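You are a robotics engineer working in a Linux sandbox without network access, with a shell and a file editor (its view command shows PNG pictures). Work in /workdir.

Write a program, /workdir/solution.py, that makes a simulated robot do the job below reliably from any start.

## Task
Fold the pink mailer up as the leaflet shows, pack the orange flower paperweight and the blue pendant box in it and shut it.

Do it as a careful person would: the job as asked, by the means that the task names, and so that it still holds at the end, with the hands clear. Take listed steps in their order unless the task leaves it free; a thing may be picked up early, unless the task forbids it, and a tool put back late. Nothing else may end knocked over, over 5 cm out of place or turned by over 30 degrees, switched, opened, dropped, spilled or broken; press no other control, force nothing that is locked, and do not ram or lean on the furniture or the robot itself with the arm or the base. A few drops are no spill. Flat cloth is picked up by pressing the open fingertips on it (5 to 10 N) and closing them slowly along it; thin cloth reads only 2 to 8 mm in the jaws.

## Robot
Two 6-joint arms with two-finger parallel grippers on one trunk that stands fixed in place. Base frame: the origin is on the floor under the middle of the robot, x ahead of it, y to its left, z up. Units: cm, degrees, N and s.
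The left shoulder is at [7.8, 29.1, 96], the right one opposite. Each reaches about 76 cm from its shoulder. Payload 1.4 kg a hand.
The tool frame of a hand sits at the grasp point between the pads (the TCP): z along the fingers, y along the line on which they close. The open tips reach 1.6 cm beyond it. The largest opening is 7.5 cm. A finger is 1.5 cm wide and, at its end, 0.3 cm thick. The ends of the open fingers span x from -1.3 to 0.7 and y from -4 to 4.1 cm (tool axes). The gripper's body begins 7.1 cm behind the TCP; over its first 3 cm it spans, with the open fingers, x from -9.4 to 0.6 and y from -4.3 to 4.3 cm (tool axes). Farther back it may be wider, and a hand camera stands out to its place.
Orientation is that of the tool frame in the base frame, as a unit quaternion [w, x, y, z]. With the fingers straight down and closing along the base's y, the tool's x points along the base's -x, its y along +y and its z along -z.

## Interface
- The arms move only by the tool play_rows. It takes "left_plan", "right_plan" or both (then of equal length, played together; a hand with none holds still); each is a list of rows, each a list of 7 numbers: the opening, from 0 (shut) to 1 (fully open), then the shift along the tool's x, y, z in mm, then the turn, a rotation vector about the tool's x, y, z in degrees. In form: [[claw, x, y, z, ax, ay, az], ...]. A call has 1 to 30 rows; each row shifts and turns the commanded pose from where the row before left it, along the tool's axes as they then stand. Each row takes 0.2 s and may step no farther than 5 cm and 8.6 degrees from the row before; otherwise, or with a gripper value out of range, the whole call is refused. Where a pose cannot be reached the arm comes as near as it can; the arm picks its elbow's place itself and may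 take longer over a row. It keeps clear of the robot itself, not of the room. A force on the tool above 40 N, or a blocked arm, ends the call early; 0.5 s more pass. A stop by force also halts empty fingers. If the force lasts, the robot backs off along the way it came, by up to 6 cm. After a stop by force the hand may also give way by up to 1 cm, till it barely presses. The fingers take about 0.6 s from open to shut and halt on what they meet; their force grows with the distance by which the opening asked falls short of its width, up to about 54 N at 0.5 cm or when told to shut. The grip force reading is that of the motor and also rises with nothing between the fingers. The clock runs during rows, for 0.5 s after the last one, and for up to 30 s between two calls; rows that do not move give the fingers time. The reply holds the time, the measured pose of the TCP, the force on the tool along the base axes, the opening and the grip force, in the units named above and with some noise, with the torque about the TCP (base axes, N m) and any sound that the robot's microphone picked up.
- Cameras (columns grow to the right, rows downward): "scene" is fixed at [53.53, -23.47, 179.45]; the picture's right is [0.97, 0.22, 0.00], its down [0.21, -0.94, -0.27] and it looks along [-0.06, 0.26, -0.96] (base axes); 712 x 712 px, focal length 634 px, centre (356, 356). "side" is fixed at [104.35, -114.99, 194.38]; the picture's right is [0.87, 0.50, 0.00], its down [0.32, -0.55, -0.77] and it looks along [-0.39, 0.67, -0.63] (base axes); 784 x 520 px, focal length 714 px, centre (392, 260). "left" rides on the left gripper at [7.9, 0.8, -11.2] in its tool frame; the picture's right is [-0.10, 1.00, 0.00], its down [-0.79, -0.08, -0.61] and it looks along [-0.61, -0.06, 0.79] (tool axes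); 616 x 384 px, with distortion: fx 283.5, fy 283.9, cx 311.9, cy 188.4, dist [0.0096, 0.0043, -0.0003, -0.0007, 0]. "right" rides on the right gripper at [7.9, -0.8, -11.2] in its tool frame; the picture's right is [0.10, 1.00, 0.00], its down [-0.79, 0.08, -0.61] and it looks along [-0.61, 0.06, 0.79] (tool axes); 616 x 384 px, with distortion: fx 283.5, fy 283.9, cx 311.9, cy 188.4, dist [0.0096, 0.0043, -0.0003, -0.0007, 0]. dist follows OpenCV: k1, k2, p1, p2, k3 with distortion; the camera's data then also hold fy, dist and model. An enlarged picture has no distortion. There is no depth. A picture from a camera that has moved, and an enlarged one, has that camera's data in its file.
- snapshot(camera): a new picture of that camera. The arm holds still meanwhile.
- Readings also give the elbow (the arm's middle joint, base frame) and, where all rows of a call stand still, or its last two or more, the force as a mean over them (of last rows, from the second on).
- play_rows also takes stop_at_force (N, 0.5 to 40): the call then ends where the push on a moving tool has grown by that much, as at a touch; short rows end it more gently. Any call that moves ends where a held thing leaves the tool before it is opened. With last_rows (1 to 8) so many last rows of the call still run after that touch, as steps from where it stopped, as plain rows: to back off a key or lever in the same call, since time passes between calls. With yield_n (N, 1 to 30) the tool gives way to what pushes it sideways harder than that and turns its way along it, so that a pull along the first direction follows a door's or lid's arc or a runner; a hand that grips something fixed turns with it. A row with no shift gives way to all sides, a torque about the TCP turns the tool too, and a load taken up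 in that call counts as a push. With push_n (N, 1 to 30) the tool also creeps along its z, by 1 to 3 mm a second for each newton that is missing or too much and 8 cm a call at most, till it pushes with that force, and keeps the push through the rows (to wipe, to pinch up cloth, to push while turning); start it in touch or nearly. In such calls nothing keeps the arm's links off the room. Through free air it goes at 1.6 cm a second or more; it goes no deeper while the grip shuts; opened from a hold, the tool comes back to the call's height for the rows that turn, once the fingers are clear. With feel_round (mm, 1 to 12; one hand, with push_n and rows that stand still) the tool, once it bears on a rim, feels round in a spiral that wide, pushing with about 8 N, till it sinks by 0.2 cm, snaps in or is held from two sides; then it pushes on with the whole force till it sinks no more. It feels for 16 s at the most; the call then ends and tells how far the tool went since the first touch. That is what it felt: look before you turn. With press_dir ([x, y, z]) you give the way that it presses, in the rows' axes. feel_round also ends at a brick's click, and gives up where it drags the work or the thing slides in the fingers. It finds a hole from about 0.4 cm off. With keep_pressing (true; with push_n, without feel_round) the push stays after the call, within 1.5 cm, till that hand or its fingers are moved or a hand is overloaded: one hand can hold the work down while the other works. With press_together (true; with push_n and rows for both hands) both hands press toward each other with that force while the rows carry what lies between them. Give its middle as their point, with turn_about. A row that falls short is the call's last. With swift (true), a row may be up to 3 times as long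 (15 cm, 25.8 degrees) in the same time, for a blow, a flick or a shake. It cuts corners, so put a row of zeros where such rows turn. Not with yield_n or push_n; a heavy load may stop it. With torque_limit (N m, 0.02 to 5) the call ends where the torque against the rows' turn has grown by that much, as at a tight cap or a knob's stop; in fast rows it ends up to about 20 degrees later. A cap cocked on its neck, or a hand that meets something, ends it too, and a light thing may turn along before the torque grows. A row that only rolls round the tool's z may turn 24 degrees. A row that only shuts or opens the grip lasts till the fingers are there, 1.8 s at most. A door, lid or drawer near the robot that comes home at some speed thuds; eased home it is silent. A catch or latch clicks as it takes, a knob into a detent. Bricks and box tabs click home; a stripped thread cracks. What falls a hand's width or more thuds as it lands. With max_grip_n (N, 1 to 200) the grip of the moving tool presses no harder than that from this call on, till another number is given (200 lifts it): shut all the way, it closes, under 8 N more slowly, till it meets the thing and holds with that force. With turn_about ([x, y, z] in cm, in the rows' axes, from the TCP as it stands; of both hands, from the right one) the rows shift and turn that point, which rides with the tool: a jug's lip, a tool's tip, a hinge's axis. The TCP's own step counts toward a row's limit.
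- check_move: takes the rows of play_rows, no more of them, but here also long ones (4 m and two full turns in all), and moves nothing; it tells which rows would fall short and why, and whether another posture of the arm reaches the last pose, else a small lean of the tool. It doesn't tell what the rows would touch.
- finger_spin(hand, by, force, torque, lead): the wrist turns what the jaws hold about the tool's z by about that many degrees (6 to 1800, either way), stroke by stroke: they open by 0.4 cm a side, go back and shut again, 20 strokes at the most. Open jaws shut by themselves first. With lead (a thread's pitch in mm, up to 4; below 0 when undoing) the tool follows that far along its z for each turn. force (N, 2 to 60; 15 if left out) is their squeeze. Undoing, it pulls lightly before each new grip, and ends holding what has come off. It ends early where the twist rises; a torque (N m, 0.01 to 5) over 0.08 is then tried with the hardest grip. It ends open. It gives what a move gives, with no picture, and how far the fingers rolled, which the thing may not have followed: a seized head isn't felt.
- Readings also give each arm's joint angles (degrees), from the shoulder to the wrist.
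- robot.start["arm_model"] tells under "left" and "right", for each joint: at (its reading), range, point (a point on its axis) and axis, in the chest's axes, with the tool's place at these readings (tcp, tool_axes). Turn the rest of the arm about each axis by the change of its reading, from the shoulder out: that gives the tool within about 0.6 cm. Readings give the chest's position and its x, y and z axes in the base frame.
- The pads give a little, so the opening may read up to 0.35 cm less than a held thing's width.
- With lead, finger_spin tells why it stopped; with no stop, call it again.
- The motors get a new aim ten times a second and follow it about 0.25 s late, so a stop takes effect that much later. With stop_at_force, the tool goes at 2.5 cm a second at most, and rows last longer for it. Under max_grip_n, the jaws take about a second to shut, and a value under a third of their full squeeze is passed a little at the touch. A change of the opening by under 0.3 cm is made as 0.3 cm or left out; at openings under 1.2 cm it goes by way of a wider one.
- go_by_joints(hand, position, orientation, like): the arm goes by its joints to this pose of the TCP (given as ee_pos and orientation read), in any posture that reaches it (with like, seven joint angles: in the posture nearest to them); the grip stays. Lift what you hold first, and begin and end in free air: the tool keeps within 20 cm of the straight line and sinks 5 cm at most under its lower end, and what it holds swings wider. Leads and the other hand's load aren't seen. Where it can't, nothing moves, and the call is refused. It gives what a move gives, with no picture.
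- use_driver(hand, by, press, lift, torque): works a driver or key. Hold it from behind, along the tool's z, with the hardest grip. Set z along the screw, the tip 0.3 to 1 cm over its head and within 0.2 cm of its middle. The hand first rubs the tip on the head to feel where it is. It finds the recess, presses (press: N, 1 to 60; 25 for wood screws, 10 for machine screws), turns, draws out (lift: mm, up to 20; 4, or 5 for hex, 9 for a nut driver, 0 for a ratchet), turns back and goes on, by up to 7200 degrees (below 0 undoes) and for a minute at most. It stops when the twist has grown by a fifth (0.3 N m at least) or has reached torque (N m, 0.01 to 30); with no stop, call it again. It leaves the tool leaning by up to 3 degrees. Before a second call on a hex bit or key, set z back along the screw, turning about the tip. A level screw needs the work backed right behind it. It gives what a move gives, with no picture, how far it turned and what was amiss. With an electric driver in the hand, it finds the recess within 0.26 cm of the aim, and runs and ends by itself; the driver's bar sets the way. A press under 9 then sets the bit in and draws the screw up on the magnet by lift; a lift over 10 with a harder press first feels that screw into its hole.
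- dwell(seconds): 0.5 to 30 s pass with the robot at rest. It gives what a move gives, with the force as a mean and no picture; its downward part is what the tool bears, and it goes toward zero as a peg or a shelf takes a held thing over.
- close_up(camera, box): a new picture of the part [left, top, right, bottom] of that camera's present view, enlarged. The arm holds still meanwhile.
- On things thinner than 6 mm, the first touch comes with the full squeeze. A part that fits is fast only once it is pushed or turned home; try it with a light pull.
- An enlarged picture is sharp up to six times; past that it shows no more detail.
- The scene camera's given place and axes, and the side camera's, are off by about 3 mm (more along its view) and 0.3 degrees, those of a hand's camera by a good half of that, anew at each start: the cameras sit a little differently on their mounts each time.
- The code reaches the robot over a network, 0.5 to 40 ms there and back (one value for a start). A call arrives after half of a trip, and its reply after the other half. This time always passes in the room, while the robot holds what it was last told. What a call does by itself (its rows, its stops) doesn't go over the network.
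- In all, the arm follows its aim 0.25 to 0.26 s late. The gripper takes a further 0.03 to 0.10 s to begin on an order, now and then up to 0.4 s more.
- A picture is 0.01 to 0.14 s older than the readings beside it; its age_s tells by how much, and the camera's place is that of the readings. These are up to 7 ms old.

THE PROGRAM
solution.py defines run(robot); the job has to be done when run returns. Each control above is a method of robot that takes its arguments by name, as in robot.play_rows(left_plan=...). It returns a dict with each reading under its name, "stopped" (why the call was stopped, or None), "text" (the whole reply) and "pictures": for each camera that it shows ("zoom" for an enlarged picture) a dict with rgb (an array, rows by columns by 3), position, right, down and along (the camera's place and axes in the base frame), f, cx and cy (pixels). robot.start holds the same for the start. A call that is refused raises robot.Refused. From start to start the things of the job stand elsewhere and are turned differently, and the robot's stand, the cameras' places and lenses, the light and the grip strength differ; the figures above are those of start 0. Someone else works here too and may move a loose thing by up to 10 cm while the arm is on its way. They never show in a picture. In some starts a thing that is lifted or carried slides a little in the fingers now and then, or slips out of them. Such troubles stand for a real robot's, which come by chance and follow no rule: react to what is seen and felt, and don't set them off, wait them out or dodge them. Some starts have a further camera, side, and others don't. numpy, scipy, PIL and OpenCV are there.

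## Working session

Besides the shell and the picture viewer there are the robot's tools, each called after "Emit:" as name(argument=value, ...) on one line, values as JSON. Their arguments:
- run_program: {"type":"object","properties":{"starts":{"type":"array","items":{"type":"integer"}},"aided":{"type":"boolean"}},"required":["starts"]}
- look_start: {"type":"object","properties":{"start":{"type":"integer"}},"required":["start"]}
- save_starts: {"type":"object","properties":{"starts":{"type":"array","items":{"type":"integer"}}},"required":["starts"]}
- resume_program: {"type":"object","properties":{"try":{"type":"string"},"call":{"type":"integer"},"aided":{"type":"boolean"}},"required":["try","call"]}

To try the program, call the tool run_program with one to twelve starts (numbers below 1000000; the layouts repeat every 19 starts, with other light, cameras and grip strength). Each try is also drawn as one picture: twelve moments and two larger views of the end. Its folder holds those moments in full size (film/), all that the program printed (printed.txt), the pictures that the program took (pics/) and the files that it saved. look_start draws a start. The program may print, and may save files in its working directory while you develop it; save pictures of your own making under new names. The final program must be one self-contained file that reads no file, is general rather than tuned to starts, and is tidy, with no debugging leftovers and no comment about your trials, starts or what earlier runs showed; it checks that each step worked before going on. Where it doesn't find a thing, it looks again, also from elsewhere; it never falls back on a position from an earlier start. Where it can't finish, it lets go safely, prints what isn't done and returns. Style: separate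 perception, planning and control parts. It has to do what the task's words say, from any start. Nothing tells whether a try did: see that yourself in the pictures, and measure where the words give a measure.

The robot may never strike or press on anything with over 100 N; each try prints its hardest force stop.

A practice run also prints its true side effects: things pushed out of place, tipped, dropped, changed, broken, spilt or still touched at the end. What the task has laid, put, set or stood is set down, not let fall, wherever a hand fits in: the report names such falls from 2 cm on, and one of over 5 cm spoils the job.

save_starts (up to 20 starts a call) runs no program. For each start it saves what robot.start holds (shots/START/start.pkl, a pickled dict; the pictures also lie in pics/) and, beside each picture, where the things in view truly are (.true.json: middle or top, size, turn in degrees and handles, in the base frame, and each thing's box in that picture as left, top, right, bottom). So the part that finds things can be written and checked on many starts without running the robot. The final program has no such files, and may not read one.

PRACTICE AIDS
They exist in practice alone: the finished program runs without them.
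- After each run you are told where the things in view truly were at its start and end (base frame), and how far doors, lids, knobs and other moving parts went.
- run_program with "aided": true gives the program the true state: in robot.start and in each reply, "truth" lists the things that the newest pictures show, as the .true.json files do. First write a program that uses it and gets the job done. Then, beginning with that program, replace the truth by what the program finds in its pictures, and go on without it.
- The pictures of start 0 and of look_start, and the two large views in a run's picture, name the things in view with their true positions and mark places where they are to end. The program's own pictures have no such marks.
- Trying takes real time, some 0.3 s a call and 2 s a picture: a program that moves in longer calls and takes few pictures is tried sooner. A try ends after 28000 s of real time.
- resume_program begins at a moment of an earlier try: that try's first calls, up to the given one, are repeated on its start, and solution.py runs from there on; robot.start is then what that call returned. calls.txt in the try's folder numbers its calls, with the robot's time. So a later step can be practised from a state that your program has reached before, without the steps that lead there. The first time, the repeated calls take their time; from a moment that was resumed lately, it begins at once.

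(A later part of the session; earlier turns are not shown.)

```bash
cd /workdir && cat src/f_skills.py
```

```text
# ============================================================================ control: skills

EMPTY = 0.1  # what shut jaws read with nothing between them
BACK_OFF = -4.5 * Z  # in the hand's axes


class Hands(Body):
    """Carries out plans."""

    def __init__(self, robot):
        super().__init__(robot)
        self.eyes = Eyes(robot, self.arms)
        self.helper, self.held, self.pinching, self.way_back = None, None, False, BACK_OFF
        self.failures = 0  # of the step in hand
        self.locked = set()  # the sides whose tabs have clicked home

    def approach(self, scene, hand, pose):
        """Brings a hand near the mailer, and makes sure that this hasn't been moved meanwhile."""
        self.travel(scene, hand, pose)
        if self.failures < 3 and not self.helper and not self.eyes.in_place(scene.mailer):
            raise Moved("the mailer isn't where it was")

    def rest(self, scene):
        """Takes both arms out of the way, the upper one first."""
        for hand in sorted(SIDE, key=lambda hand: -self.arms[hand].tip[2]) * 3:
            arm = self.arms[hand]
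            try:
                if not arm.at_rest:
                    self.travel(scene, hand, Pose(*forward(hand, REST), FULL_GAP))
                if arm.adrift:
                    self.send_afresh(hand)
            except (Stuck, self.robot.Refused):
                with suppress(Stuck):
                    self.move(hand, [arm.aim.but(3 * Z - 3 * arm.aim.R[:, 2], load=NO_LOAD)], step=1.5)

    def release(self, scene):
        """Frees both hands from whatever they hold or press on, the helping one last."""
        for hand in sorted(SIDE, key=lambda hand: hand == self.helper):
            arm = self.arms[hand]
            if scene.distance(arm.tip) < 5:
                with suppress(Stuck):
                    self.let_go(hand, min(arm.gap + 3, FULL_GAP))
                    self.move(hand, [arm.aim.but(3 * Z)], step=1.5)
        self.helper = None

    def enter(self, hand, poses, step=1.0):
        """Leads a hand exactly through poses at which it should meet nothing yet."""
        arm = self.arms[hand]
        self.trim(hand, 0.3, 1)
        self.move(hand, [*poses, poses[-1]], step)
        if np.linalg.norm(arm.tip - arm.aim.tip) > 1.8:
            raise Stuck(f"the {hand} hand met something on its way in")
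        self.trim(hand, 0.3, 1)

    def pinch(self, hand, force, thickness=CARD):
        """Shuts the jaws on card, and makes sure that they have it."""
        self.set_jaws(hand, 0, force)
        if not EMPTY < self.arms[hand].gap < thickness + 0.5:
            raise Stuck(f"the {hand} hand missed the card")

    def take_hold(self, scene, plan):
        hand, hold, poses = OTHER[plan.hand], plan.hold, plan.hold_poses
        self.approach(scene, hand, poses[0])
        self.helper, self.way_back = hand, (poses[0].tip - poses[1].tip) @ poses[1].R
        self.enter(hand, poses[1:2], 1.2)
        gap = 0 if hold.pinch else poses[1].gap
        if hold.pinch:
            self.pinch(hand, hold.pinch, hold.thickness)
        turning = [pose.but(gap=0) for pose in poses[2:5] if pose.load.any()]
        self.move(hand, [poses[1].but(gap=gap, load=-hold.press * Z), *turning], step=0.6, swing=3)
        self.held, self.pinching = self.arms[hand].aim, bool(hold.pinch)

    def let_go(self, hand, gap=PINCH_GAP, way=BACK_OFF):
        """Unloads a hand, opens it if it is shut on something, and draws it back."""
        arm = self.arms[hand]
        pose = arm.aim.but(load=NO_LOAD)
        if hand == self.helper:
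            self.helper, way = None, self.way_back
        if EMPTY < arm.gap < gap or arm.gap > max(pose.gap, EMPTY) + 0.1:
            self.move(hand, [pose] + [pose.but(gap=gap)] * 3, max_grip_n=200)
            pose = pose.but(gap=gap)
        self.move(hand, [pose, pose.but(pose.R @ way)], step=1.5)

    def work(self, hand, poses, step=1.0, swing=4.0, share=1.0, **options):
        """Moves the working hand, on past stops for card that leaves the jaws, while a helping hand takes up its sideways push."""
        arm = self.arms[hand]
        for _ in range(4):
            plans = {name: [] for name in (hand, self.helper) if name}
            for pose in poses:
                rows = arm.rows_along([pose], step, swing)
                plans[hand] += rows
                if self.helper:
                    plans[self.helper] += self.rows_to_resist(pose.tip, -share * pose.load[:3] * [1, 1, 0], len(rows))
            if self.play(plans, **options):
                return
            poses = poses[np.argmin([pose.distance(arm.aim.but(gap=arm.gap)) for pose in poses]):]

    def rows_to_resist(self, point, push, count):
        """Rows in which the helping hand builds up a push that acts at a point."""
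        helper, held = self.arms[self.helper], self.held
        twist = np.cross(point - held.tip, push) * self.pinching
        loads = np.linspace(helper.aim.load, np.r_[push[:2], held.load[2], twist], count + 1)[1:]
        return [row for load in loads for row in helper.rows_to(held.but(load=load))]

    def steer(self, hand, poses, most, tolerance=0.3, step=1.0, give_up=np.inf):
        """Leads the fingertips through poses, pushing harder, up to a limit, where they lag behind."""
        arm, extra = self.arms[hand], np.zeros(3)
        for pose in poses:
            for count in range(4):
                load = pose.load[:3] + extra
                load *= min(1, most / max(np.linalg.norm(load), 1e-6))
                self.work(hand, [pose.but(load=load)], step)
                lag = pose.tip - arm.tip
                extra = load - pose.load[:3] + 0.7 * np.linalg.solve(arm.compliance() + 0.08 * np.eye(3), lag)
                if np.linalg.norm(lag) < (tolerance if count == 0 or pose is poses[-1] else give_up / 2):
                    break
            if np.linalg.norm(lag) > give_up:
                raise Stuck(f"the {hand} hand is held up")

    def slide_in(self, hand, poses, most):
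        """Slides the fingertips through poses, easing them off the table where they jam on it; gives the lag that is left."""
        arm, load = self.arms[hand], np.zeros(3)
        self.move(hand, poses, step=0.9)
        for _ in range(5):
            lag = poses[-1].tip - arm.tip
            if np.linalg.norm(lag) < 0.45:
                break
            load += lag * [1.1, 1.1, 2.8]
            load *= min(1, most / np.linalg.norm(load))
            self.work(hand, [poses[-1].but(load=load)])
        return np.linalg.norm(poses[-1].tip - arm.tip)

    def push_along(self, hand, poses, pushes, force, lead=5):
        """Pushes the fingertips along a path, aiming just ahead of them, and harder, up to the given pushes, where they stall."""
        arm, path = self.arms[hand], finely([pose.but(load=push) for pose, push in zip(poses, pushes)], 0.25)
        tips, last = np.array([pose.tip for pose in path]), len(path) - 1
        at, push, aside, stalls = 0, force, np.zeros(3), 0
        while at < last - 1 and stalls < 6:
            aim = min(at + lead, last)
            way = unit(path[at].load[:3])
            self.work(hand, [path[aim].but(load=push * way + aside)], step=1.3, swing=6)
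            now = at + np.linalg.norm(tips[at:aim + 8] - arm.tip, axis=1).argmin()
            off, tangent = tips[now] - arm.tip, unit(tips[min(now + 2, last)] - tips[max(now - 2, 0)])
            aside = 0.7 * aside + 0.5 * np.linalg.solve(arm.compliance() + 0.08 * np.eye(3), off - tangent * (off @ tangent))
            aside /= max(np.linalg.norm(aside) / 2.5, 1)
            push = np.clip(push + 2.2 * (0.8 - min((now - at) / (aim - at), 1.3)), 0, max(np.linalg.norm(path[now].load), 6 + stalls))
            stalls = 0 if now > at + 1 else stalls + 1
            at = now

    def lift_edge(self, scene, plan):
        hand, low = plan.hand, plan.poses[1]
        down = -STRADDLE_PRESS * Z

        def rolled(angle, share=1.0):
            T = turn(plan.along, angle)
            tip = plan.foot + T @ (low.tip - plan.foot)
            return Pose(tip, T @ low.R, 0, np.r_[down, share * np.cross(plan.foot - tip, down)])

        self.approach(scene, hand, plan.poses[0])
        self.move(hand, [low.but(0.4 * Z), low.but(0.4 * Z)], step=1)
        self.trim(hand)
        self.move(hand, [low.but(load=-4 * Z), low.but(load=down)], step=1)
        self.set_jaws(hand, 0, (16, 19, 14)[self.failures % 3])
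        self.move(hand, [rolled(0, share) for share in (0.3, 0.6, 0.8, 1)] + [rolled(angle) for angle in np.arange(2.5, plan.roll + 2.6, 2.5)])
        self.wait(3)
        last, gap = self.arms[hand].aim, min(self.arms[hand].gap + 0.7, FULL_GAP)
        easing = [last.but(gap=gap + share * (FULL_GAP - gap), load=(1 - share) * last.load) for share in (0, 0, 0.15, 0.3, 0.45, 0.6, 0.8, 1)]
        self.move(hand, [*easing, plan.poses[-1].but(gap=FULL_GAP)], step=1.5, max_grip_n=200)

    def sweep(self, scene, plan):
        """Folds a panel well past its place and holds it there, so that it springs back to its place."""
        hand, entry = plan.hand, len(plan.poses) - len(plan.angles)
        self.take_hold(scene, plan)
        self.travel(scene, hand, plan.poses[0])
        self.trim(hand, 0.3, 1)
        if self.slide_in(hand, plan.poses[1:entry], 2 * plan.force + 2) > 1.6:
            raise Stuck(f"the fingertips didn't get behind the {plan.panel}")
        self.push_along(hand, plan.poses[entry - 1:], plan.pushes[:1] + plan.pushes, plan.force)
        self.wait(10)
        reached = np.argmin([np.linalg.norm(pose.tip - self.arms[hand].tip) for pose in plan.poses[entry:]])
        clear = np.abs(plan.angles - (SPRING_BACK * plan.angles[reached] - 22)).argmin()
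        back = plan.poses[entry + clear:entry + max(reached, clear + 1)][::-1]
        self.work(hand, [*back, back[-1].but(-0.5 * unit(plan.pushes[clear]) - 5 * back[-1].R[:, 2])], step=1.5)
        self.let_go(self.helper)

    def turn_pinched(self, hand, poses, grip, swing):
        """Pinches card at the first pose, turns it through the others, holds it there, and lets go of it on the way back."""
        self.pinch(hand, grip)
        turning = [pose.but(gap=0) for pose in poses[1:]]
        self.work(hand, turning, step=0.6, swing=swing)
        self.wait(10)
        self.work(hand, turning[-2:-4:-1], step=0.6, swing=swing)
        self.let_go(hand, poses[0].gap)

    def turn_by_ear(self, scene, plan):
        self.take_hold(scene, plan)
        for mailer, poses in plan.strokes:
            self.travel(scene.having(mailer), plan.hand, poses[0])
            self.enter(plan.hand, poses[1:3], 0.9)
            self.turn_pinched(plan.hand, poses[2:], 45, 3)
        self.let_go(self.helper)

    def turn_flap(self, scene, plan):
        self.take_hold(scene, plan)
        self.travel(scene, plan.hand, plan.poses[0])
        self.enter(plan.hand, plan.poses[1:2], 1.2)
        self.turn_pinched(plan.hand, plan.poses[1:], 35, 4)
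        self.let_go(self.helper)

    def squeeze_flap(self, scene, plan):
        hand, poses = plan.hand, plan.poses
        if plan.hold:
            self.take_hold(scene, plan)
        self.approach(scene, hand, poses[0])
        self.trim(hand)
        self.work(hand, poses[1:plan.astride], step=0.5, max_grip_n=20)
        self.steer(hand, poses[plan.astride:plan.shut], 13, tolerance=0.45, step=0.5, give_up=1.4)
        self.work(hand, [poses[plan.shut]] * 3 + poses[plan.shut:plan.held + 1], step=0.6, swing=3, max_grip_n=25)
        self.wait(10)
        self.work(hand, [pose for pose in poses[plan.held + 1:] for _ in range(2)], max_grip_n=200)
        if plan.hold:
            self.let_go(self.helper)

    def shut_lid(self, scene, plan):
        hand, (above, near, *closing, away) = plan.hand, plan.poses
        self.approach(scene, hand, above)
        self.trim(hand)
        self.move(hand, [near], step=0.6, max_grip_n=25)
        self.steer(hand, closing, 9, step=0.4)
        self.work(hand, [closing[-1].but(load=-force * Z) for force in (10, 10, 18, 18)])
        self.wait(20)
        self.work(hand, [closing[-1].but(load=NO_LOAD)] + [away.but(-3.7 * Z)] * 3 + [away], max_grip_n=200)

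    def slip(self, plan, mailer):
        """How far the mailer has slid during the work on a side; makes sure that the lid doesn't lean over that side's way."""
        seen = self.eyes.glance(mailer)
        if plan.propped and seen.folds[BACK] > 90 and self.failures < 3:
            raise Stuck("the back ear has slid in the jaws")
        return seen.origin - mailer.origin

    def crease_top(self, scene, plan, slip):
        hand, poses = plan.hand, [pose.but(slip) for pose in plan.creasing]
        inward = -scene.mailer.way(outward(hand), 0)
        self.travel(scene, hand, poses[0])
        self.trim(hand, 0.3, 1)
        self.move(hand, poses[1:3], step=1)
        self.steer(hand, poses[3:4], 5)
        outer, top, inner = side_flap(hand)
        slip = self.slip(plan, scene.mailer.folded({outer: 10, top: 9, inner: 33}))
        poses = [pose.but(slip) for pose in poses]
        self.steer(hand, poses[4:-1], 5)
        presses = [poses[-2].but(load=side * inward - down * Z) for down, side in ((6, 3), (12, 6), (18, 9), (24, 10), (28, 8))]
        self.work(hand, [pose for press in presses for pose in (press, press)] + [poses[-1].but(load=3 * inward - 26 * Z)], share=0.7)
        self.wait(10)
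        last = poses[-1]
        self.work(hand, [last, last.but(2 * Z), last.but(3 * Z - 4 * last.R[:, 2])])

    def short_of_helper(self, hand, start, goal):
        """The pose, as far from one toward another as may be, in which the working arm's wrist just clears the helping one's."""
        arm, helper = self.arms[hand], self.arms[self.helper]
        poses = [start.toward(goal, share) for share in np.linspace(1, 0.5, 11)]
        is_clear = lambda pose: (arm_clearance(arm.sent_balls(pose), helper.sent_balls(self.held)) > -0.9
                                 and arm_clearance(arm.balls(pose), helper.balls(self.held)) > -1.6)
        return next(filter(is_clear, poses), poses[-1])

    def roll_in(self, scene, plan, slip):
        """Rolls a creased side flap in and rocks the jaws on it; tells whether its tab clicked home."""
        hand, arm = plan.hand, self.arms[plan.hand]
        self.travel(scene, hand, plan.rolling[0].but(slip))
        self.trim(hand)
        self.steer(hand, [pose.but(slip) for pose in plan.rolling[1:]], 6, step=0.6)
        self.heard = ""
        level, farthest = (pose.but(slip) for pose in plan.rocking)
        for grip in (12, 15, 19, 15):
            if plan.propped and grip == 15:  # the back ear has to make way for the wall's top
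                self.held = self.held.turned(scene.mailer.at(0, HALF_DEPTH), turn(scene.mailer.way(1, 0), SNUG - PROPPED))
            tilted = self.short_of_helper(hand, level, farthest)
            self.work(hand, [tilted.but(gap=arm.gap + 0.6)] * 2, swing=3, max_grip_n=200)
            self.work(hand, [tilted] * 3, max_grip_n=grip)
            for _ in range(2):  # one stroke lifts the tab over the base, the other sinks it into its slot
                self.work(hand, [level.but((arm.tip - level.tip) * Z + 0.2 * Z, load=level.load + np.r_[3 * Z, 0, 0, 0])] * 2, swing=2)
                self.work(hand, [tilted.but(load=tilted.load - np.r_[1.5 * Z, 0, 0, 0])] * 2, swing=2)
                if "click" in self.heard:
                    break
            if "click" in self.heard:
                break
        self.work(hand, [level.but(load=NO_LOAD)], swing=2)
        self.let_go(hand, PINCH_GAP if "click" in self.heard else FULL_GAP)
        return "click" in self.heard

    def fold_side(self, scene, plan):
        """Creases and rolls in a side flap, following the mailer where it slides meanwhile."""
        self.take_hold(scene, plan)
        standing = scene.mailer.folded({BACK: PROPPED} if plan.propped else {})

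        def followed():
            slip = self.slip(plan, standing)
            return scene.having(standing.put(standing.place + slip)), plan, slip

        if plan.creasing:
            self.crease_top(*followed())
            standing = standing.folded(dict(zip(side_flap(plan.hand), CREASED)))
        if self.roll_in(*followed()):
            self.locked.add(plan.hand)
        self.let_go(self.helper)

    def shift(self, scene, plan):
        hand, poses = plan.hand, plan.poses
        self.approach(scene, hand, poses[0])
        self.enter(hand, poses[1:2], 1.5)
        self.pinch(hand, 20)
        self.move(hand, [pose.but(gap=0) for pose in poses[2:]], step=1.5, swing=4)
        self.let_go(hand, way=(poses[0].tip - poses[1].tip) @ poses[1].R)

    def pull_out(self, scene, plan):
        hand, (above, *sliding) = plan.hand, plan.poses
        pull = np.r_[TABLE_FRICTION * 2 * DRAG_PRESS * unit(sliding[-1].tip - sliding[0].tip), 0, 0, 0]
        self.take_hold(scene, plan)
        self.travel(scene, hand, above)
        self.move(hand, [sliding[0].but(load=NO_LOAD), sliding[0]] + [pose.but(load=pose.load + pull) for pose in sliding + sliding[-1:]], step=0.5)
        self.let_go(hand)
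        self.let_go(self.helper)

    def drag(self, scene, plan, press=DRAG_PRESS):
        routes = {"left": plan.poses, "right": plan.hold_poses}
        self.travel(scene, "left", routes["left"][0])
        self.approach(scene, "right", routes["right"][0])

        def pressed(poses):
            sliding = [b.but(load=press * (TABLE_FRICTION * unit(b.tip - a.tip) - Z)) for a, b in zip(poses[1:], poses[2:])]
            return [poses[1], poses[1].but(load=-press * Z), *sliding, sliding[-1], poses[-1], poses[-1].but(3 * Z)]

        self.move_both({hand: pressed(poses) for hand, poses in routes.items()}, step=0.8)

    def take_item(self, scene, plan, spot):
        """Grips an item, after looking on the way down whether it is still in its place; gives the hand's pose."""
        hand, item, arm = plan.hand, plan.item, self.arms[plan.hand]
        above, take = plan.poses[:2]
        self.travel(scene, hand, above)
        for lower in (take.but(2.8 * Z), None):
            seen = spot(self.eyes.view(hand), item.name) or spot(self.eyes.view("scene"), item.name)
            off = np.inf if seen is None else np.linalg.norm(seen.foot - item.foot)
            if self.failures < (5 if seen else 2) and (seen or lower) and (off > 1.5 or item.name == BOX and abs(wrap(seen.yaw - item.yaw, 180)) > 12):
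                raise Moved(f"the {item.name} isn't where it was")
            if off < 1.5:
                take = plan.poses[1].but(take.R[:, 1] * ((seen.foot - item.foot) @ take.R[:, 1]))
            self.move(hand, [take.but(2.8 * Z) if lower else take] * 2, step=1.5 if lower else 0.8)
            self.trim(hand, 0.15 if lower else 0.2, 1 + bool(lower))
        if arm.tip[2] < take.tip[2] + 0.7:
            self.set_jaws(hand, 0, 14)
        if arm.aim.gap or not plan.is_held(arm.gap):
            scene.misses.append(take)
            self.move(hand, [take] * 3 + [above], step=1.5, max_grip_n=200)
            raise Stuck(f"the jaws missed the {item.name}")
        return take

    def carry(self, scene, plan, spot):
        """Takes an item and sets it down: in its new place, or back in the old one if the way there is barred."""
        hand, arm = plan.hand, self.arms[plan.hand]
        above, _, over, put = plan.poses
        take = self.take_item(scene, plan, spot)
        holds = lambda: plan.is_held(arm.gap)
        for high, low in ((over, put), (above, take)):
            with suppress(Stuck):
                self.move(hand, [arm.aim.but(max(above.tip[2] - arm.aim.tip[2], 0) * Z, gap=0)], step=1.5)
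                if holds():
                    self.travel(plan.others, hand, high.but(gap=0), plan.cargo)
                    self.trim(hand, 0.2, 1)
                if holds():
                    return self.set_down(hand, low)
        raise Stuck(f"the {plan.item.name} " + ("can't be set down" if holds() else "slipped out"))

    def set_down(self, hand, pose):
        arm = self.arms[hand]
        self.move(hand, [pose.but(gap=0), pose.but(gap=0, load=-2 * Z)], step=0.8)
        free = pose.but(gap=min(arm.gap + 1.1, FULL_GAP))
        self.move(hand, [free] * 3, max_grip_n=200)
        self.move(hand, [free.but((TABLE + CARRYING + 0.5 - pose.tip[2]) * Z)], step=1.2)
```

```bash
cd /workdir && cat src/c_plan.py
```

```text
# ============================================================================ planning

REST = np.array([-9, -12, 102, 78, 72, -66.0])  # an arm that is out of the way, with its camera on the work
NO_LOAD = np.zeros(6)
FLEX = 0.06  # cm by which a hand sinks, unread, for each newton with which its fingertips press down
EASY, FAIR, RISKY = 35, 60, 120  # costs of plans; from 46 on, some margin is used up


class Stuck(Exception):
    """A step can't be planned or didn't work."""


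class Moved(Stuck):
    """A thing isn't where it was seen."""


def hand_attitudes():
    leans = [np.eye(3)]
    for tilt in range(8, 73, 8):
        count = 4 * max(2, round(tilt / 8 + 0.6))
        leans += [turn(np.array([cos(a), sin(a), 0]), tilt) for a in np.arange(count) * 360 / count]
    return np.array([lean @ turn(Z, roll) @ FINGERS_DOWN for lean in leans for roll in range(0, 360, 30)])


ATTITUDES = hand_attitudes()


def tip_reach(R, way, gap=0.0):
    """How far the fingertips' ends stand out from their middle along a way."""
    along = np.abs(way @ R)
    return 0.55 * along[..., 0] + (0.22 + gap / 2) * along[..., 1]


class Scene:
    """What the arms have to keep clear of."""

    def __init__(self, mailer, things, table=None):
        self.mailer, self.things, self.table = mailer, things, table
        self.misreadings = {hand: Misreading(hand) for hand in SIDE}
        self.misses = []  # the poses in which the jaws have missed an item

    def having(self, mailer):
        scene = copy.copy(self)
        scene.mailer = mailer
        return scene

    def without(self, name):
        scene = copy.copy(self)
        scene.things = {other: block for other, block in self.things.items() if other != name}
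        return scene

    def distance(self, points):
        """How far points are from the table, the mailer and the things."""
        things = [block.distance(points) for block in self.things.values()]
        return np.min([points[..., 2] - TABLE, *self.mailer.distances(points).values(), *things], 0)

    def room_for(self, places):
        """How far the mailer, at places (x, y, yaw), would be from the things, and its base from the table's edge."""
        mailer, places = self.mailer, np.asarray(places, float)
        if 30 < mailer.folds["back wall"] < 48:  # the sloping lid gives way upward
            mailer = mailer.folded({"back wall": 48})
        origins, axes = np.insert(places[..., None, :2], 2, TABLE, -1), transpose(turn(Z, places[..., 2]))
        rim = origins + (rim_points(mailer, slice(None, None, 7))[0] - mailer.origin) @ mailer.axes @ axes
        base = origins + PANELS["base"][3] @ axes
        outside = [block for block in self.things.values() if np.linalg.norm(block.centre - mailer.origin) > WALL_U]
        return np.min([-self.table.distance(base).max(-1)] + [BEAM.distance(rim).min(-1)] + [block.room_beside(rim).min(-1) for block in outside], 0)

    def clearance(self, balls, mailer=None, touching=(), other=None):
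        """Spare room of arm postures, in cm beyond what is needed."""
        room, near_tip = trunk_clearance(balls)[..., None], np.minimum(0.12 * FROM_TIP, 1)
        for name, block in self.things.items():
            gaps = block.distance(balls) - RADII - near_tip
            room = np.minimum(room, np.where(FROM_TIP < 8, 9, gaps) if name in touching else gaps)
        gaps = balls[..., 2] - TABLE
        for name, distance in (mailer or self.mailer).distances(balls).items():
            gaps = np.minimum(gaps, np.where(FROM_TIP < 7, 9, distance) if name in touching else distance)
        gaps = (gaps - RADII) / np.maximum(near_tip, 0.3) - 0.6
        room = np.minimum(room, np.where(FROM_TIP < (2 if touching else 0), 9, gaps)).min(-1)
        return room if other is None else np.minimum(room, arm_clearance(balls, other))


def trunk_clearance(balls):
    shoulders = np.where(np.arange(len(RADII)) < len(UPPER_BALLS) + len(FORE_BALLS), np.inf, LEFT_SHOULDER.distance(np.abs(balls)))
    return (np.min([BEAM.distance(balls), MAST.distance(balls), shoulders], 0) - RADII)[..., 2:].min(-1) - 2


def arm_clearance(balls, other):
    """Spare room between postures of one arm and one or more of the other."""
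    other = other.reshape(-1, 3)
    other = np.c_[other, np.resize(RADII, len(other))]
    other = np.float32(other[np.unique(np.round(other / 0.6), axis=0, return_index=True)[1]])
    near, far = np.float32(balls - other[0, :3]).reshape(-1, 3), other[:, :3] - other[0, :3]
    near, far = np.c_[near, (near**2).sum(1), np.ones_like(near[:, 0])], np.c_[-2 * far, np.ones_like(far[:, 0]), (far**2).sum(1)]
    gaps = [(np.sqrt(np.abs(near[first:first + 256] @ far.T)) - other[:, 3]).min(1) for first in range(0, len(near), 256)]
    return (np.concatenate(gaps).reshape(balls.shape[:-1]) - RADII).min(-1) - 1.3


def tightness(room):
    return np.where(room < 0, 40 - 20 * room, 0) + 1.5 * np.maximum(2 - room, 0) ** 2


class Station:
    """A place that the fingertips have to pass, with what is asked of the hand there.

    place and liking are functions of the hand's attitudes; liking is a cost, about 1 for a fair one.
    load is the push that is planned there, strain the hardest that it may come to.
    """

    def __init__(self, place, liking, gap=0.0, mailer=None, touching=(), load=NO_LOAD, steady=1.0, turned=np.eye(3), attitudes=None):
        self.place = place if callable(place) else lambda R: np.broadcast_to(place, R.shape[:-1])
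        self.liking, self.gap, self.mailer, self.touching, self.steady = liking, gap, mailer, touching, steady
        self.load, self.turned, self.attitudes = np.r_[load, 0, 0, 0][:6], turned, attitudes
        self.strain, self.alone = self.load, False  # alone: passed only while the other arm rests

    def straining(self, more):
        station = copy.copy(self)
        station.strain = self.strain + np.r_[more, 0, 0, 0][:6]
        return station


class Course:
    """The attitudes in which one hand can pass a row of stations.

    A soft arm pushes by being sent beyond where it is, so that posture needs room as well as the true one.
    """

    def __init__(self, scene, hand, stations, attitudes=None, keep=360):
        self.hand, self.stations, self.options = hand, stations, []
        usual = scene.mailer.axes @ ATTITUDES if attitudes is None else attitudes
        for station in stations:
            attitudes = usual if station.attitudes is None else station.attitudes
            R = station.turned @ attitudes
            tips = station.place(R)
            q, spare = inverse(hand, tips, R)
            cost = station.liking(R) + tightness((spare - 7) / 5)
            best = np.argsort(cost)[:keep]
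            best = best[cost[best] <= max(35, cost.min())]
            sent = scene.misreadings[hand].reading(tips[best], R[best])
            sent += give(hand, sent, station.strain)
            balls = arm_balls(hand, np.stack([q[best], sent], 1), station.gap)
            flexed = balls[:, 0] + FLEX * min(station.strain[2], 0) * (FROM_TIP > 8)[:, None] * Z
            room = np.minimum(scene.clearance(flexed, station.mailer, station.touching), trunk_clearance(balls[:, 1]) + 0.5)
            cost = cost[best] + tightness(np.minimum(room, (to_limits(sent) - 3) / 2))
            self.options.append((cost, q[best], tips[best], attitudes[best], balls if station.strain.any() else balls[:, :1]))

    def best(self, other=None, start=None):
        """(cost, poses, spheres) of the best way through, past the other arm's spheres; its worst station counts most."""
        total, trail, before, costs = None, [], None, []
        for station, (cost, q, _, R, balls) in zip(self.stations, self.options):
            if other is not None and not station.alone:
                cost = cost + tightness(arm_clearance(balls, other).min(-1))
            costs.append(cost)
            if total is None:
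                total = cost if start is None else cost + np.abs(q - start).max(1) / 120
            else:
                swing = np.degrees(np.arccos(np.clip((np.einsum("aij,bij->ab", R, before[1]) - 1) / 2, -1, 1)))
                jump = np.abs(q[:, None] - before[0]).max(-1)
                step = total + station.steady * (swing / 25 + (swing / 22) ** 2) + 50 * (jump > 70)
                trail.append(step.argmin(1))
                total = cost + step.min(1)
            before = q, R
        picks = [total.argmin()]
        for back in trail[::-1]:
            picks.insert(0, back[picks[0]])
        chosen = [[part[k] for part in option] for option, k in zip(self.options, picks)]
        poses = [Pose(c[2], s.turned @ c[3], s.gap, s.load) for c, s in zip(chosen, self.stations)]
        return max(cost[k] for cost, k in zip(costs, picks)) + 0.2 * total.min(), poses, np.array([c[4][[0, -1]] for c in chosen])


class Pose:
    """An aim for one hand: fingertips, attitude, opening and the push (N, N cm) to exert."""

    def __init__(self, tip, R, gap, load=NO_LOAD):
        self.tip, self.R, self.gap, self.load = np.array(tip, float), R, gap, np.r_[load, 0, 0, 0][:6]

    def but(self, shift=0.0, gap=None, load=None):
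        return Pose(self.tip + shift, self.R, self.gap if gap is None else gap, self.load if load is None else load)

    def turned(self, pivot, T):
        return Pose(pivot + T @ (self.tip - pivot), T @ self.R, self.gap, self.load)

    def distance(self, other):
        return np.linalg.norm(other.tip - self.tip) + np.linalg.norm(rot_log(self.R.T @ other.R)) / 15 + abs(other.gap - self.gap) / 2

    def toward(self, other, share):
        R = self.R @ rot_exp(share * rot_log(self.R.T @ other.R))
        return Pose(self.tip + share * (other.tip - self.tip), R, other.gap, self.load + share * (other.load - self.load))


def finely(poses, step):
    path = poses[:1]
    for a, b in zip(poses, poses[1:]):
        count = int(max(np.linalg.norm(b.tip - a.tip), np.linalg.norm(rot_log(a.R.T @ b.R)) / 25) / step) + 1
        path += [a.toward(b, (k + 1) / count) for k in range(count)]
    return path


def plan_transit(scene, hand, start, goal, gap, other, cargo=None):
    """Joint angles that lead an arm, with any points that it carries, from one posture to another through free air."""

    def room(q):
        spare = scene.clearance(arm_balls(hand, q, gap), other=other)
        if cargo is None:
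            return spare
        tips, R = forward(hand, q)
        return np.minimum(spare, scene.distance(tips[:, None] + cargo @ transpose(R)).min(-1) - 0.6)

    nodes = [start, goal, REST]
    for end in (start, goal):
        tip, R = forward(hand, end)
        home = unit((forward(hand, REST)[0] - tip) * [1, 1, 0])
        for shift in (4 * Z, 10 * Z, 18 * Z, -6 * R[:, 2], 6 * home + 3 * Z, 10 * home + 12 * Z, 5 * X + 6 * Z):
            nodes.append(inverse(hand, tip + shift, R)[0])
    chance = np.random.default_rng(0)
    mix = chance.dirichlet([1, 1, 0.7], 90) @ np.array(nodes[:3])
    nodes = np.r_[nodes, mix + chance.normal(0, [12, 14, 14, 18, 18, 25], mix.shape)]
    spare = room(nodes)
    usable = (spare > 1) & (nodes > JOINT_RANGE[:, 0] + 6).all(1) & (nodes < JOINT_RANGE[:, 1] - 6).all(1) & (nodes[:, 2] > 30)
    usable[:2] = True
    nodes, spare = nodes[usable], spare[usable]
    length = (np.abs(nodes[:, None] - nodes) * [1.5, 1.5, 1.5, 1, 1, 0.8]).max(-1) + 8
    checked = set()
    for _ in range(250):
        route = shortest_route(length)
        if route is None:
            break
        for a, b in zip(route, route[1:]):
            if (a, b) not in checked:
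                checked.add((a, b))
                share = np.linspace(0, 1, int(length[a, b] / 3) + 2)
                ramp = share * length[a, b] / 15
                need = np.minimum(np.minimum(spare[a] - 0.2 + ramp, spare[b] - 0.2 + ramp[::-1]), 1)
                if (room(nodes[a] + share[:, None] * (nodes[b] - nodes[a])) < need).any():
                    length[a, b] = length[b, a] = np.inf
                    break
        else:
            return nodes[route[1:]]
    raise Stuck(f"no free way for the {hand} arm")


def shortest_route(length):
    """The shortest way from node 0 to node 1 of a graph, or None."""
    total, back = length[0].copy(), np.zeros(len(length), int)
    for _ in range(5):
        step = total[:, None] + length
        better = step.min(0) < total
        back, total = np.where(better, step.argmin(0), back), np.minimum(total, step.min(0))
    route = [1]
    while route[0]:
        route.insert(0, back[route[0]])
    return route if np.isfinite(total[1]) else None
```

```bash
cd /workdir && cat src/d_ctrl.py; cat src/dev4.py; cat tools/log.py
```

```text
# ============================================================================ control


class Arm:
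    """Turns aims into rows, making up for the joints' offsets, friction and give."""

    def __init__(self, hand, reading):
        self.hand, self.misreading = hand, Misreading(hand)
        self.rub = np.zeros(6)  # where each joint is in its dead band, from -1 to 1
        self.adrift = True  # whether its command is known only roughly
        self.read(reading)
        self.restart(self.gap)

    def read(self, reading):
        R = Rotation.from_quat(np.roll(reading[self.hand + "_orientation"], -1)).as_matrix()
        self.read_pose = reading[self.hand + "_ee_pos"] + R @ TIP, R
        self.read_joints = inverse(self.hand, *self.read_pose)[0]
        self.gap = reading[self.hand + "_finger_gap"]
        self.grip = reading[self.hand + "_gripper_force"]
        self.force = np.array(reading[self.hand + "_ft_force"])

    def restart(self, gap):
        """The command has become the measured pose."""
        self.command, self.aim = self.read_pose, Pose(*self.pose, gap)

    def learn(self, misreading):
        aim = self.misreading.reading(self.aim.tip, self.aim.R)
        self.misreading, self.aim = misreading, Pose(*misreading.true_pose(aim), self.aim.gap)

    @property
    def joints(self):
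        return self.read_joints - JOINT_PLAY * self.rub

    @property
    def pose(self):
        return self.misreading.true_pose(self.joints)

    @property
    def tip(self):
        return self.pose[0]

    @property
    def aim_joints(self):
        return inverse(self.hand, self.aim.tip, self.aim.R)[0]

    @property
    def at_rest(self):
        return np.abs(self.aim_joints - REST).max() < 1

    def balls(self, pose=None):
        pose = pose or self.aim
        return arm_balls(self.hand, inverse(self.hand, pose.tip, pose.R)[0], pose.gap)

    def rows_to_joints(self, q, gap):
        tip, R = forward(self.hand, q)
        rows = []
        while True:
            now, axes = self.command
            shift = axes.T @ ((tip - R @ TIP) - (now - axes @ TIP))
            twist = rot_log(axes.T @ R)
            share = 1 / max(np.linalg.norm(shift) / 4.95, np.linalg.norm(twist) / 8.5, 1)
            turned = axes @ rot_exp(twist * share)
            self.command = now - axes @ TIP + axes @ shift * share + turned @ TIP, turned
            rows.append([float(x) for x in (np.clip(gap / FULL_GAP, 0, 1), *shift * share * 10, *twist * share)])
            if share == 1:
                return rows

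    def take_back(self, rows):
        """Rows that were made ready haven't been played."""
        tip, R = self.command
        centre = tip - R @ TIP
        for row in rows[::-1]:
            R = R @ rot_exp(row[4:]).T
            centre = centre - R @ row[1:4] / 10
        self.command, self.aim = (centre + R @ TIP, R), Pose(*self.pose, self.aim.gap)

    def deflection(self, pose):
        """The joints' readings at a pose, and by how much its load bends the joints."""
        q = self.misreading.reading(pose.tip, pose.R)
        return q, give(self.hand, q, pose.load)

    def sent_balls(self, pose):
        """The arm's spheres in the posture that it is sent to for a pose."""
        return arm_balls(self.hand, sum(self.deflection(pose)), pose.gap)

    def compliance(self):
        """The fingertips' give, in cm for a newton."""
        J = np.degrees(jacobian(self.hand, self.aim_joints)[:3])
        return J @ (J / JOINT_STIFFNESS).T / 100

    def rows_to(self, pose):
        (q, bend), (q_before, bend_before) = self.deflection(pose), self.deflection(self.aim)
        self.rub = np.clip(self.rub + (q - q_before + 0.3 * (bend - bend_before)) / 0.12, -1, 1)
        self.aim = pose
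        return self.rows_to_joints(q + (JOINT_FRICTION + JOINT_PLAY) * self.rub + bend, pose.gap)

    def rows_along(self, poses, step=3.0, swing=6.0):
        rows = []
        for pose in poses:
            a = self.aim
            twist = rot_log(a.R.T @ pose.R)
            count = max(np.linalg.norm(pose.tip - a.tip) / step, np.linalg.norm(twist) / swing, np.linalg.norm((pose.load - a.load)[:3]) / 4, 1)
            for t in np.linspace(0, 1, int(np.ceil(count - 1e-6)) + 1)[1:]:
                rows += self.rows_to(a.toward(pose, t))
        return rows

    def rows_through(self, postures, gap):
        rows = []
        for q in postures:
            start = self.aim_joints
            tips, R = forward(self.hand, np.linspace(start, q, 9))
            travel = np.linalg.norm(np.diff(tips, axis=0), axis=1).max() / 4.2
            swing = np.linalg.norm(rot_log(transpose(R[:-1]) @ R[1:]), axis=1).max() / 7.6
            for between in np.linspace(start, q, int(8 * max(travel, swing)) + 2)[1:]:
                rows += self.rows_to(Pose(*forward(self.hand, between), gap))
        return rows

    def rows_to_trim(self):
        """A nudge that takes each joint the last bit through its friction."""
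        error = self.misreading.reading(self.aim.tip, self.aim.R) - self.joints
        command, way = inverse(self.hand, *self.command)[0], np.sign(error)
        held = np.maximum((command - self.read_joints) * way, 0.7 * JOINT_FRICTION)
        off = np.abs(error) > [0.08, 0.1, 0.1, 0.2, 0.2, 0.5]
        self.rub = np.where(off, way, self.rub)
        return self.rows_to_joints(np.where(off, self.read_joints + error + way * held, command), self.aim.gap)


class Body:
    """Both arms, and the calls that move them."""

    def __init__(self, robot):
        self.robot, self.heard = robot, ""
        self.arms = {hand: Arm(hand, robot.start) for hand in SIDE}

    def note(self, reading):
        self.heard += "".join(line for line in reading["text"].splitlines() if line.startswith("heard"))
        for arm in self.arms.values():
            if arm.hand + "_ee_pos" in reading:
                arm.read(reading)
        return reading

    def play(self, plans, **options):
        """Plays rows; tells whether they ran to their end, or were stopped because something left the jaws."""
        count = max(map(len, plans.values()))
        plans = {hand: rows + [[rows[-1][0], 0, 0, 0, 0, 0, 0]] * (count - len(rows)) for hand, rows in plans.items()}
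        for first in range(0, count, 30):
            try:
                reply = self.note(self.robot.play_rows(**{hand + "_plan": rows[first:first + 30] for hand, rows in plans.items()}, **options))
            except self.robot.Refused as refusal:
                for hand, rows in plans.items():
                    self.arms[hand].take_back(rows[first:])
                raise Stuck(str(refusal))
            if reply["stopped"]:
                for arm in self.arms.values():
                    arm.restart(arm.aim.gap)
                    arm.adrift = True
                if "left the tool" in reply["text"]:
                    return False
                raise Stuck("an arm was stopped by what it met")
            if short := dict(re.findall(r"(left|right) hand out of reach\D*(\d+)", reply["text"])):
                for hand, rows in plans.items():
                    self.arms[hand].take_back(rows[first + min(map(int, short.values())) - (hand in short):])
                    self.arms[hand].adrift |= hand in short
                raise Stuck("an arm fell short")
        return True

    def send_afresh(self, hand):
        """Sends an arm in free air to its aim outright, when it isn't known just where rows have left its command."""
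        arm = self.arms[hand]
        tip, R = forward(hand, arm.misreading.reading(arm.aim.tip, arm.aim.R))
        self.note(self.robot.go_by_joints(hand=hand, position=list(tip - R @ TIP), orientation=list(np.roll(Rotation.from_matrix(R).as_quat(), 1))))
        arm.command, arm.adrift = (tip, R), False

    def move(self, hand, poses, step=3.0, swing=6.0, **options):
        return self.play({hand: self.arms[hand].rows_along(poses, step, swing)}, **options)

    def set_jaws(self, hand, gap, force=200):
        """Opens or shuts the jaws with the arm still, and waits till they are there or hold something."""
        arm = self.arms[hand]
        arm.aim = arm.aim.but(gap=gap)
        for _ in range(3):
            self.play({hand: [[gap / FULL_GAP, 0, 0, 0, 0, 0, 0]] * 3}, max_grip_n=force)
            if abs(arm.gap - gap) < 0.2 or arm.grip > min(force / 2, 20):
                return

    def trim(self, hand, tolerance=0.12, tries=2):
        arm = self.arms[hand]
        for _ in range(tries):
            if np.linalg.norm(arm.tip - arm.aim.tip) > tolerance:
                self.play({hand: arm.rows_to_trim()})

    def move_both(self, routes, step):
        """Leads both hands through their poses, in step with each other."""
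        plans = {hand: [] for hand in routes}
        for poses in zip(*routes.values()):
            legs = {hand: (self.arms[hand].aim, pose) for hand, pose in zip(routes, poses)}
            count = max(max(np.linalg.norm(b.tip - a.tip) / step, np.linalg.norm(rot_log(a.R.T @ b.R)) / 5, np.linalg.norm(b.load - a.load) / 3) for a, b in legs.values())
            for share in np.linspace(0, 1, int(count) + 2)[1:]:
                for hand, (a, b) in legs.items():
                    plans[hand] += self.arms[hand].rows_to(a.toward(b, share))
        return self.play(plans)

    def travel(self, scene, hand, pose, cargo=None):
        """Takes a hand through free air to a pose; the jaws change their opening where there is most room for that."""
        arm = self.arms[hand]
        goal = inverse(hand, pose.tip, pose.R)[0]
        gap = arm.aim.gap if np.abs(goal - REST).max() < 1 else pose.gap
        width = arm.gap if cargo is not None else gap if arm.at_rest else max(gap, arm.gap)
        way = plan_transit(scene, hand, arm.aim_joints, goal, width, self.arms[OTHER[hand]].balls(), cargo)
        if not self.play({hand: arm.rows_through(way, gap) + arm.rows_to(pose) + arm.rows_to(pose)}):
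            raise Stuck(f"something left the {hand} hand on its way")

    def wait(self, seconds):
        self.note(self.robot.dwell(seconds=seconds))

import time as _time
def mark(job,name):
    r=job.hands.robot
    open(f'mark_{r.n}.pkl','wb').write(zlib.compress(pickle.dumps((r.n,r.T,_dump(job))))); print('MARK',r.n,name,'stage',job.at,'t',r.t,'real %.0f'%(_time.time()-T0))
T0=_time.time()
class Enough(Exception): pass
class DevJob(Job):
    def look(s,doubtful=()):
        t0=_time.process_time(); s.guess=(s.mailer,list(doubtful)); Job.look(s,doubtful); m=s.mailer; T=s.hands.robot.T
        print('LOOK',m.place,short(m.folds),'cpu %.1f'%(_time.process_time()-t0))
        if 'pink mailer' in T:
            t=true_mailer(s.hands.robot); print('TRUE',t.place,short(t.folds),'| err',m.place-t.place,short({k:m.folds[k]-v for k,v in t.folds.items() if abs(m.folds[k]-v)>3}))
        mark(s,'')
        s.looks=getattr(s,'looks',0)+1
        if s.looks>=LOOKS: raise Enough
    def get_ready(s):
        Job.get_ready(s)
        if TOUCH: touch_test(s)
    def make_room(s,planner,fav,e=False):
        p=Job.make_room(s,planner,fav,e); print('  plan',p.hand,round(p.cost)); return p
    def move_mailer(s,goal): print('  move to',goal); Job.move_mailer(s,goal)
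    def attempt(s,step,e=False): print('STEP',step.name,'call',s.hands.robot.n); Job.attempt(s,step,e)
def spy(cls,name,show):
    f=getattr(cls,name) if not isinstance(cls,dict) else cls[name]
    def g(*a,**k):
        t=_time.process_time(); r=f(*a,**k); print('  ',name,show(a,r),'cpu %.1f'%(_time.process_time()-t)); return r
    cls.__setitem__(name,g) if isinstance(cls,dict) else setattr(cls,name,g)
spy(Eyes,'calibrate',lambda a,r:np.round(np.median(r),2))
spy(globals(),'plan_move',lambda a,r:(r.end,r.hand,round(r.cost,1),[(p[1].tip-a[0].mailer.origin)@a[0].mailer.axes for p in(r.poses,r.hold_poses) if p]))
#lambda a,r:(a[1][-1],round(r.cost,1),[(p[1].tip-a[0].mailer.origin)@a[0].mailer.axes for p in(r.poses,r.hold_poses) if p]))
#lambda a,r:(a[1][-1],r.hand,round(r.cost,1)))
spy(globals(),'find_place',lambda a,r:r)
def _inp(self,mailer):
    view=self.view_of(mailer); seen=fit_place(view,mailer); print('   in_place',seen.place-mailer.place,'%.2f %d'%agreement(view,seen)); self.view_of=lambda m:view
    r=_inp0(self,mailer); del self.view_of; return r
_inp0=Eyes.in_place; Eyes.in_place=_inp
QUIET=True; TRACE=(); TOUCH=False
_note=Body.note
def _logged(s,reading):
    _note(s,reading); r=s.robot; n,kw=r.n,r.kw
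    if not hasattr(r,'T'): return reading
    f=sys._getframe(1); chain=[]; m=None
    while f:
        chain.append(f.f_code.co_name)
        if isinstance(f.f_locals.get('self'),Job) and f.f_locals['self'].scene: m=f.f_locals['self'].mailer
        f=f.f_back
    chain=[c for c in chain[::-1] if hasattr(Hands,c) and c not in('play','move')]
    true=None
    if set(chain)&set(TRACE) and 'travel' not in chain:
        s.eyes.as_given(TRACE_CAM,m.at(0,4,3),20 if TRACE_CAM=='scene' else 0) if TRACE_CAM in s.eyes.lenses else r.close_up(camera='side',box=side_box(r,m))
        if 'pink mailer' in r.T: t=true_mailer(r); true=(t.place,t.folds,r.T['pink mailer'].get('tilt'))
    rec=dict(n=n,t=r.t,kw=kw,chain=chain,place=m and m.place,true=true,text=[l[:160] for l in reading['text'].split('\n') if not l.startswith(('left_','right_','chest','time_s','left joints','right joints','stops so far'))],
        arms={h:dict(tip=a.tip,R=a.pose[1],aim=a.aim.tip,aimR=a.aim.R,load=a.aim.load,agap=a.aim.gap,gap=a.gap,grip=a.grip,force=a.force,q=a.read_joints) for h,a in s.arms.items()})
    with open('log.pkl','ab') as out: pickle.dump(rec,out)
    return reading
Body.note=_logged
TRACE_CAM='scene'
def side_box(r,m):
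    p=SIDE_CAM; d=m.at(0,3,3)-p['position']; z=d@p['along']; u=np.array([p['cx']+p['f']*(d@p['right'])/z,p['cy']+p['f']*(d@p['down'])/z]); k=20*p['f']/z
    return [int(x) for x in (*(u-k),*(u+k))]
LOOKS,UNTIL,FROM=999,99,None
def prepare(job): pass
def run(robot):
    global SIDE_CAM; SIDE_CAM=robot.start.get('pictures',{}).get('side')
    global STATE
    if STATES:
        now={t['name'].replace('pink mailer ',''):t for t in robot.start.get('truth',[])}
        def far(S):
            T=pickle.loads(zlib.decompress(base64.b64decode(S)))[1]
            return sum(np.abs(np.subtract(t.get('centre',0),T[k].get('centre',0))).sum()+abs(t.get('now',0)-T[k].get('now',0)) for k,t in now.items() if k in T)
        STATE=min(STATES,key=far)
    if STATE: job=restore(robot); job.looks=0
    else: job=DevJob(Counted(robot)); job.at=0
    if FROM is not None: job.at=FROM
    if SIDE_CAM is None: SIDE_CAM=getattr(job,'side_cam',None)
    if SIDE_CAM: job.side_cam={k:v for k,v in SIDE_CAM.items() if k!='rgb'}
    try:
        prepare(job)
        for k,(name,stage) in enumerate(job.stages()):
            if job.at<=k<=UNTIL: job.at=k; print('STAGE',name); stage()
    except Stuck as e: print('STUCK',e); job.hands.release(job.scene)
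    except Enough: pass
    if not STATE and QUIET: print('\n'*40)
def touch_test(job):
    H=job.hands; m=job.mailer
    for hand in SIDE:
        for lean in (0,35):
            p=m.at(0,8,CARD); lk=lambda R:((angle_between(-R[...,2],Z)-lean)/6)**2
            plan=plan_alone(job.scene,hand,[Station(on_face(p,Z,2.5),lk,touching=tuple(PANELS)),Station(on_face(p,Z),lk,touching=tuple(PANELS),steady=50)])
            if plan.cost>FAIR: continue
            H.travel(job.scene,hand,plan.poses[0]); a=H.arms[hand]; low=plan.poses[1]; H.move(hand,[low.but(.5*Z)]*2,step=.8); H.trim(hand); z=[]
            for f in (3,6): H.move(hand,[low.but(load=-f*Z)]*3,step=.4); z.append(a.tip[2]-low.tip[2])
            print('TOUCH',hand,angle_between(-low.R[:,2],Z).round(),np.array(z),(a.tip-low.tip)[:2]); H.move(hand,[low,plan.poses[0]])
        H.rest(job.scene)
"""log.py RUN a b [hand]: the calls a..b of a run"""
import sys,pickle,numpy as np
def records(run):
    out=[]
    with open(f'/workdir/runs/{run}/log.pkl','rb') as f:
        try:
            while True: out.append(pickle.load(f))
        except EOFError: return out
F=lambda v,d=1:','.join(f'{x:.{d}f}' for x in v)
def show(run,a,b,hands=None):
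    S=lambda k:''.join(w[0].upper() for w in k.split())
    for r in records(run):
        if not a<=r['n']<=b: continue
        p=r['place']; c,s=np.cos(np.radians(p[2])),np.sin(np.radians(p[2])); A=np.array([[c,-s,0],[s,c,0],[0,0,1]]); o=np.r_[p[:2],74]
        line=f"{r['n']} {'>'.join(r['chain'][-2:])}"
        if 'travel' not in r['chain']:
            for h,x in r['arms'].items():
                if (h+'_plan' in r['kw'] and not hands) or (hands and h[0] in hands):
                    line+=f" |{h[0].upper()} {F((x['tip']-o)@A)} lag {F((x['aim']-x['tip'])@A)} ld {F(x['load'][:3]@A,0)} f {F(-x['force']@A,0)} g {x['gap']:.2f}/{x['grip']:.0f}"
        if r['true']: line+=' || '+F(np.r_[(np.r_[r['true'][0][:2],74]-o)@A,0][:2])+f",{r['true'][0][2]-p[2]:.0f} t{r['true'][2] or 0:.0f} "+' '.join(f'{S(k)}={v:.0f}' for k,v in r['true'][1].items() if abs(v-last.get(k,0))>1.5 and not last.update({k:v}))
        print(line,*[t[:90] for t in r['text'] if not t.startswith('head pan')])
last={}
if __name__=='__main__': show(sys.argv[1],int(sys.argv[2]),int(sys.argv[3]),*sys.argv[4:])
```

```bash
cd /workdir && python3 tools/log.py 107_start118 636 650 l | cut -c1-260
```

```text
637 carry>take_item |L 16.8,-9.1,1.1 lag 0.2,0.1,-0.3 ld 0,0,0 f -0,-1,-4 g 7.46/0
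638 take_item>trim |L 16.8,-9.1,0.6 lag 0.2,0.1,0.2 ld 0,0,0 f 4,4,-2 g 7.46/0
639 take_item>set_jaws |L 16.9,-9.0,0.5 lag 0.1,-0.0,0.3 ld 0,0,0 f 7,3,-2 g 4.92/8
640 carry |L 17.0,-8.9,7.8 lag -0.0,-0.1,0.2 ld 0,0,0 f 1,1,4 g 4.92/8
641 carry>travel
642 carry>trim |L -3.3,-2.0,8.4 lag 0.4,0.2,0.0 ld 0,0,0 f 3,4,0 g 4.92/8
643 carry>set_down |L -3.5,-2.6,1.2 lag 0.6,0.8,0.3 ld 0,0,-2 f 1,-1,-3 g 4.92/9
644 carry>set_down |L -3.5,-2.7,1.1 lag 0.6,0.8,0.4 ld 0,0,0 f -0,-1,1 g 5.71/0
645 carry>set_down |L -3.2,-2.1,7.5 lag 0.3,0.2,0.2 ld 0,0,0 f 1,0,5 g 5.71/0
646 rest>travel
```

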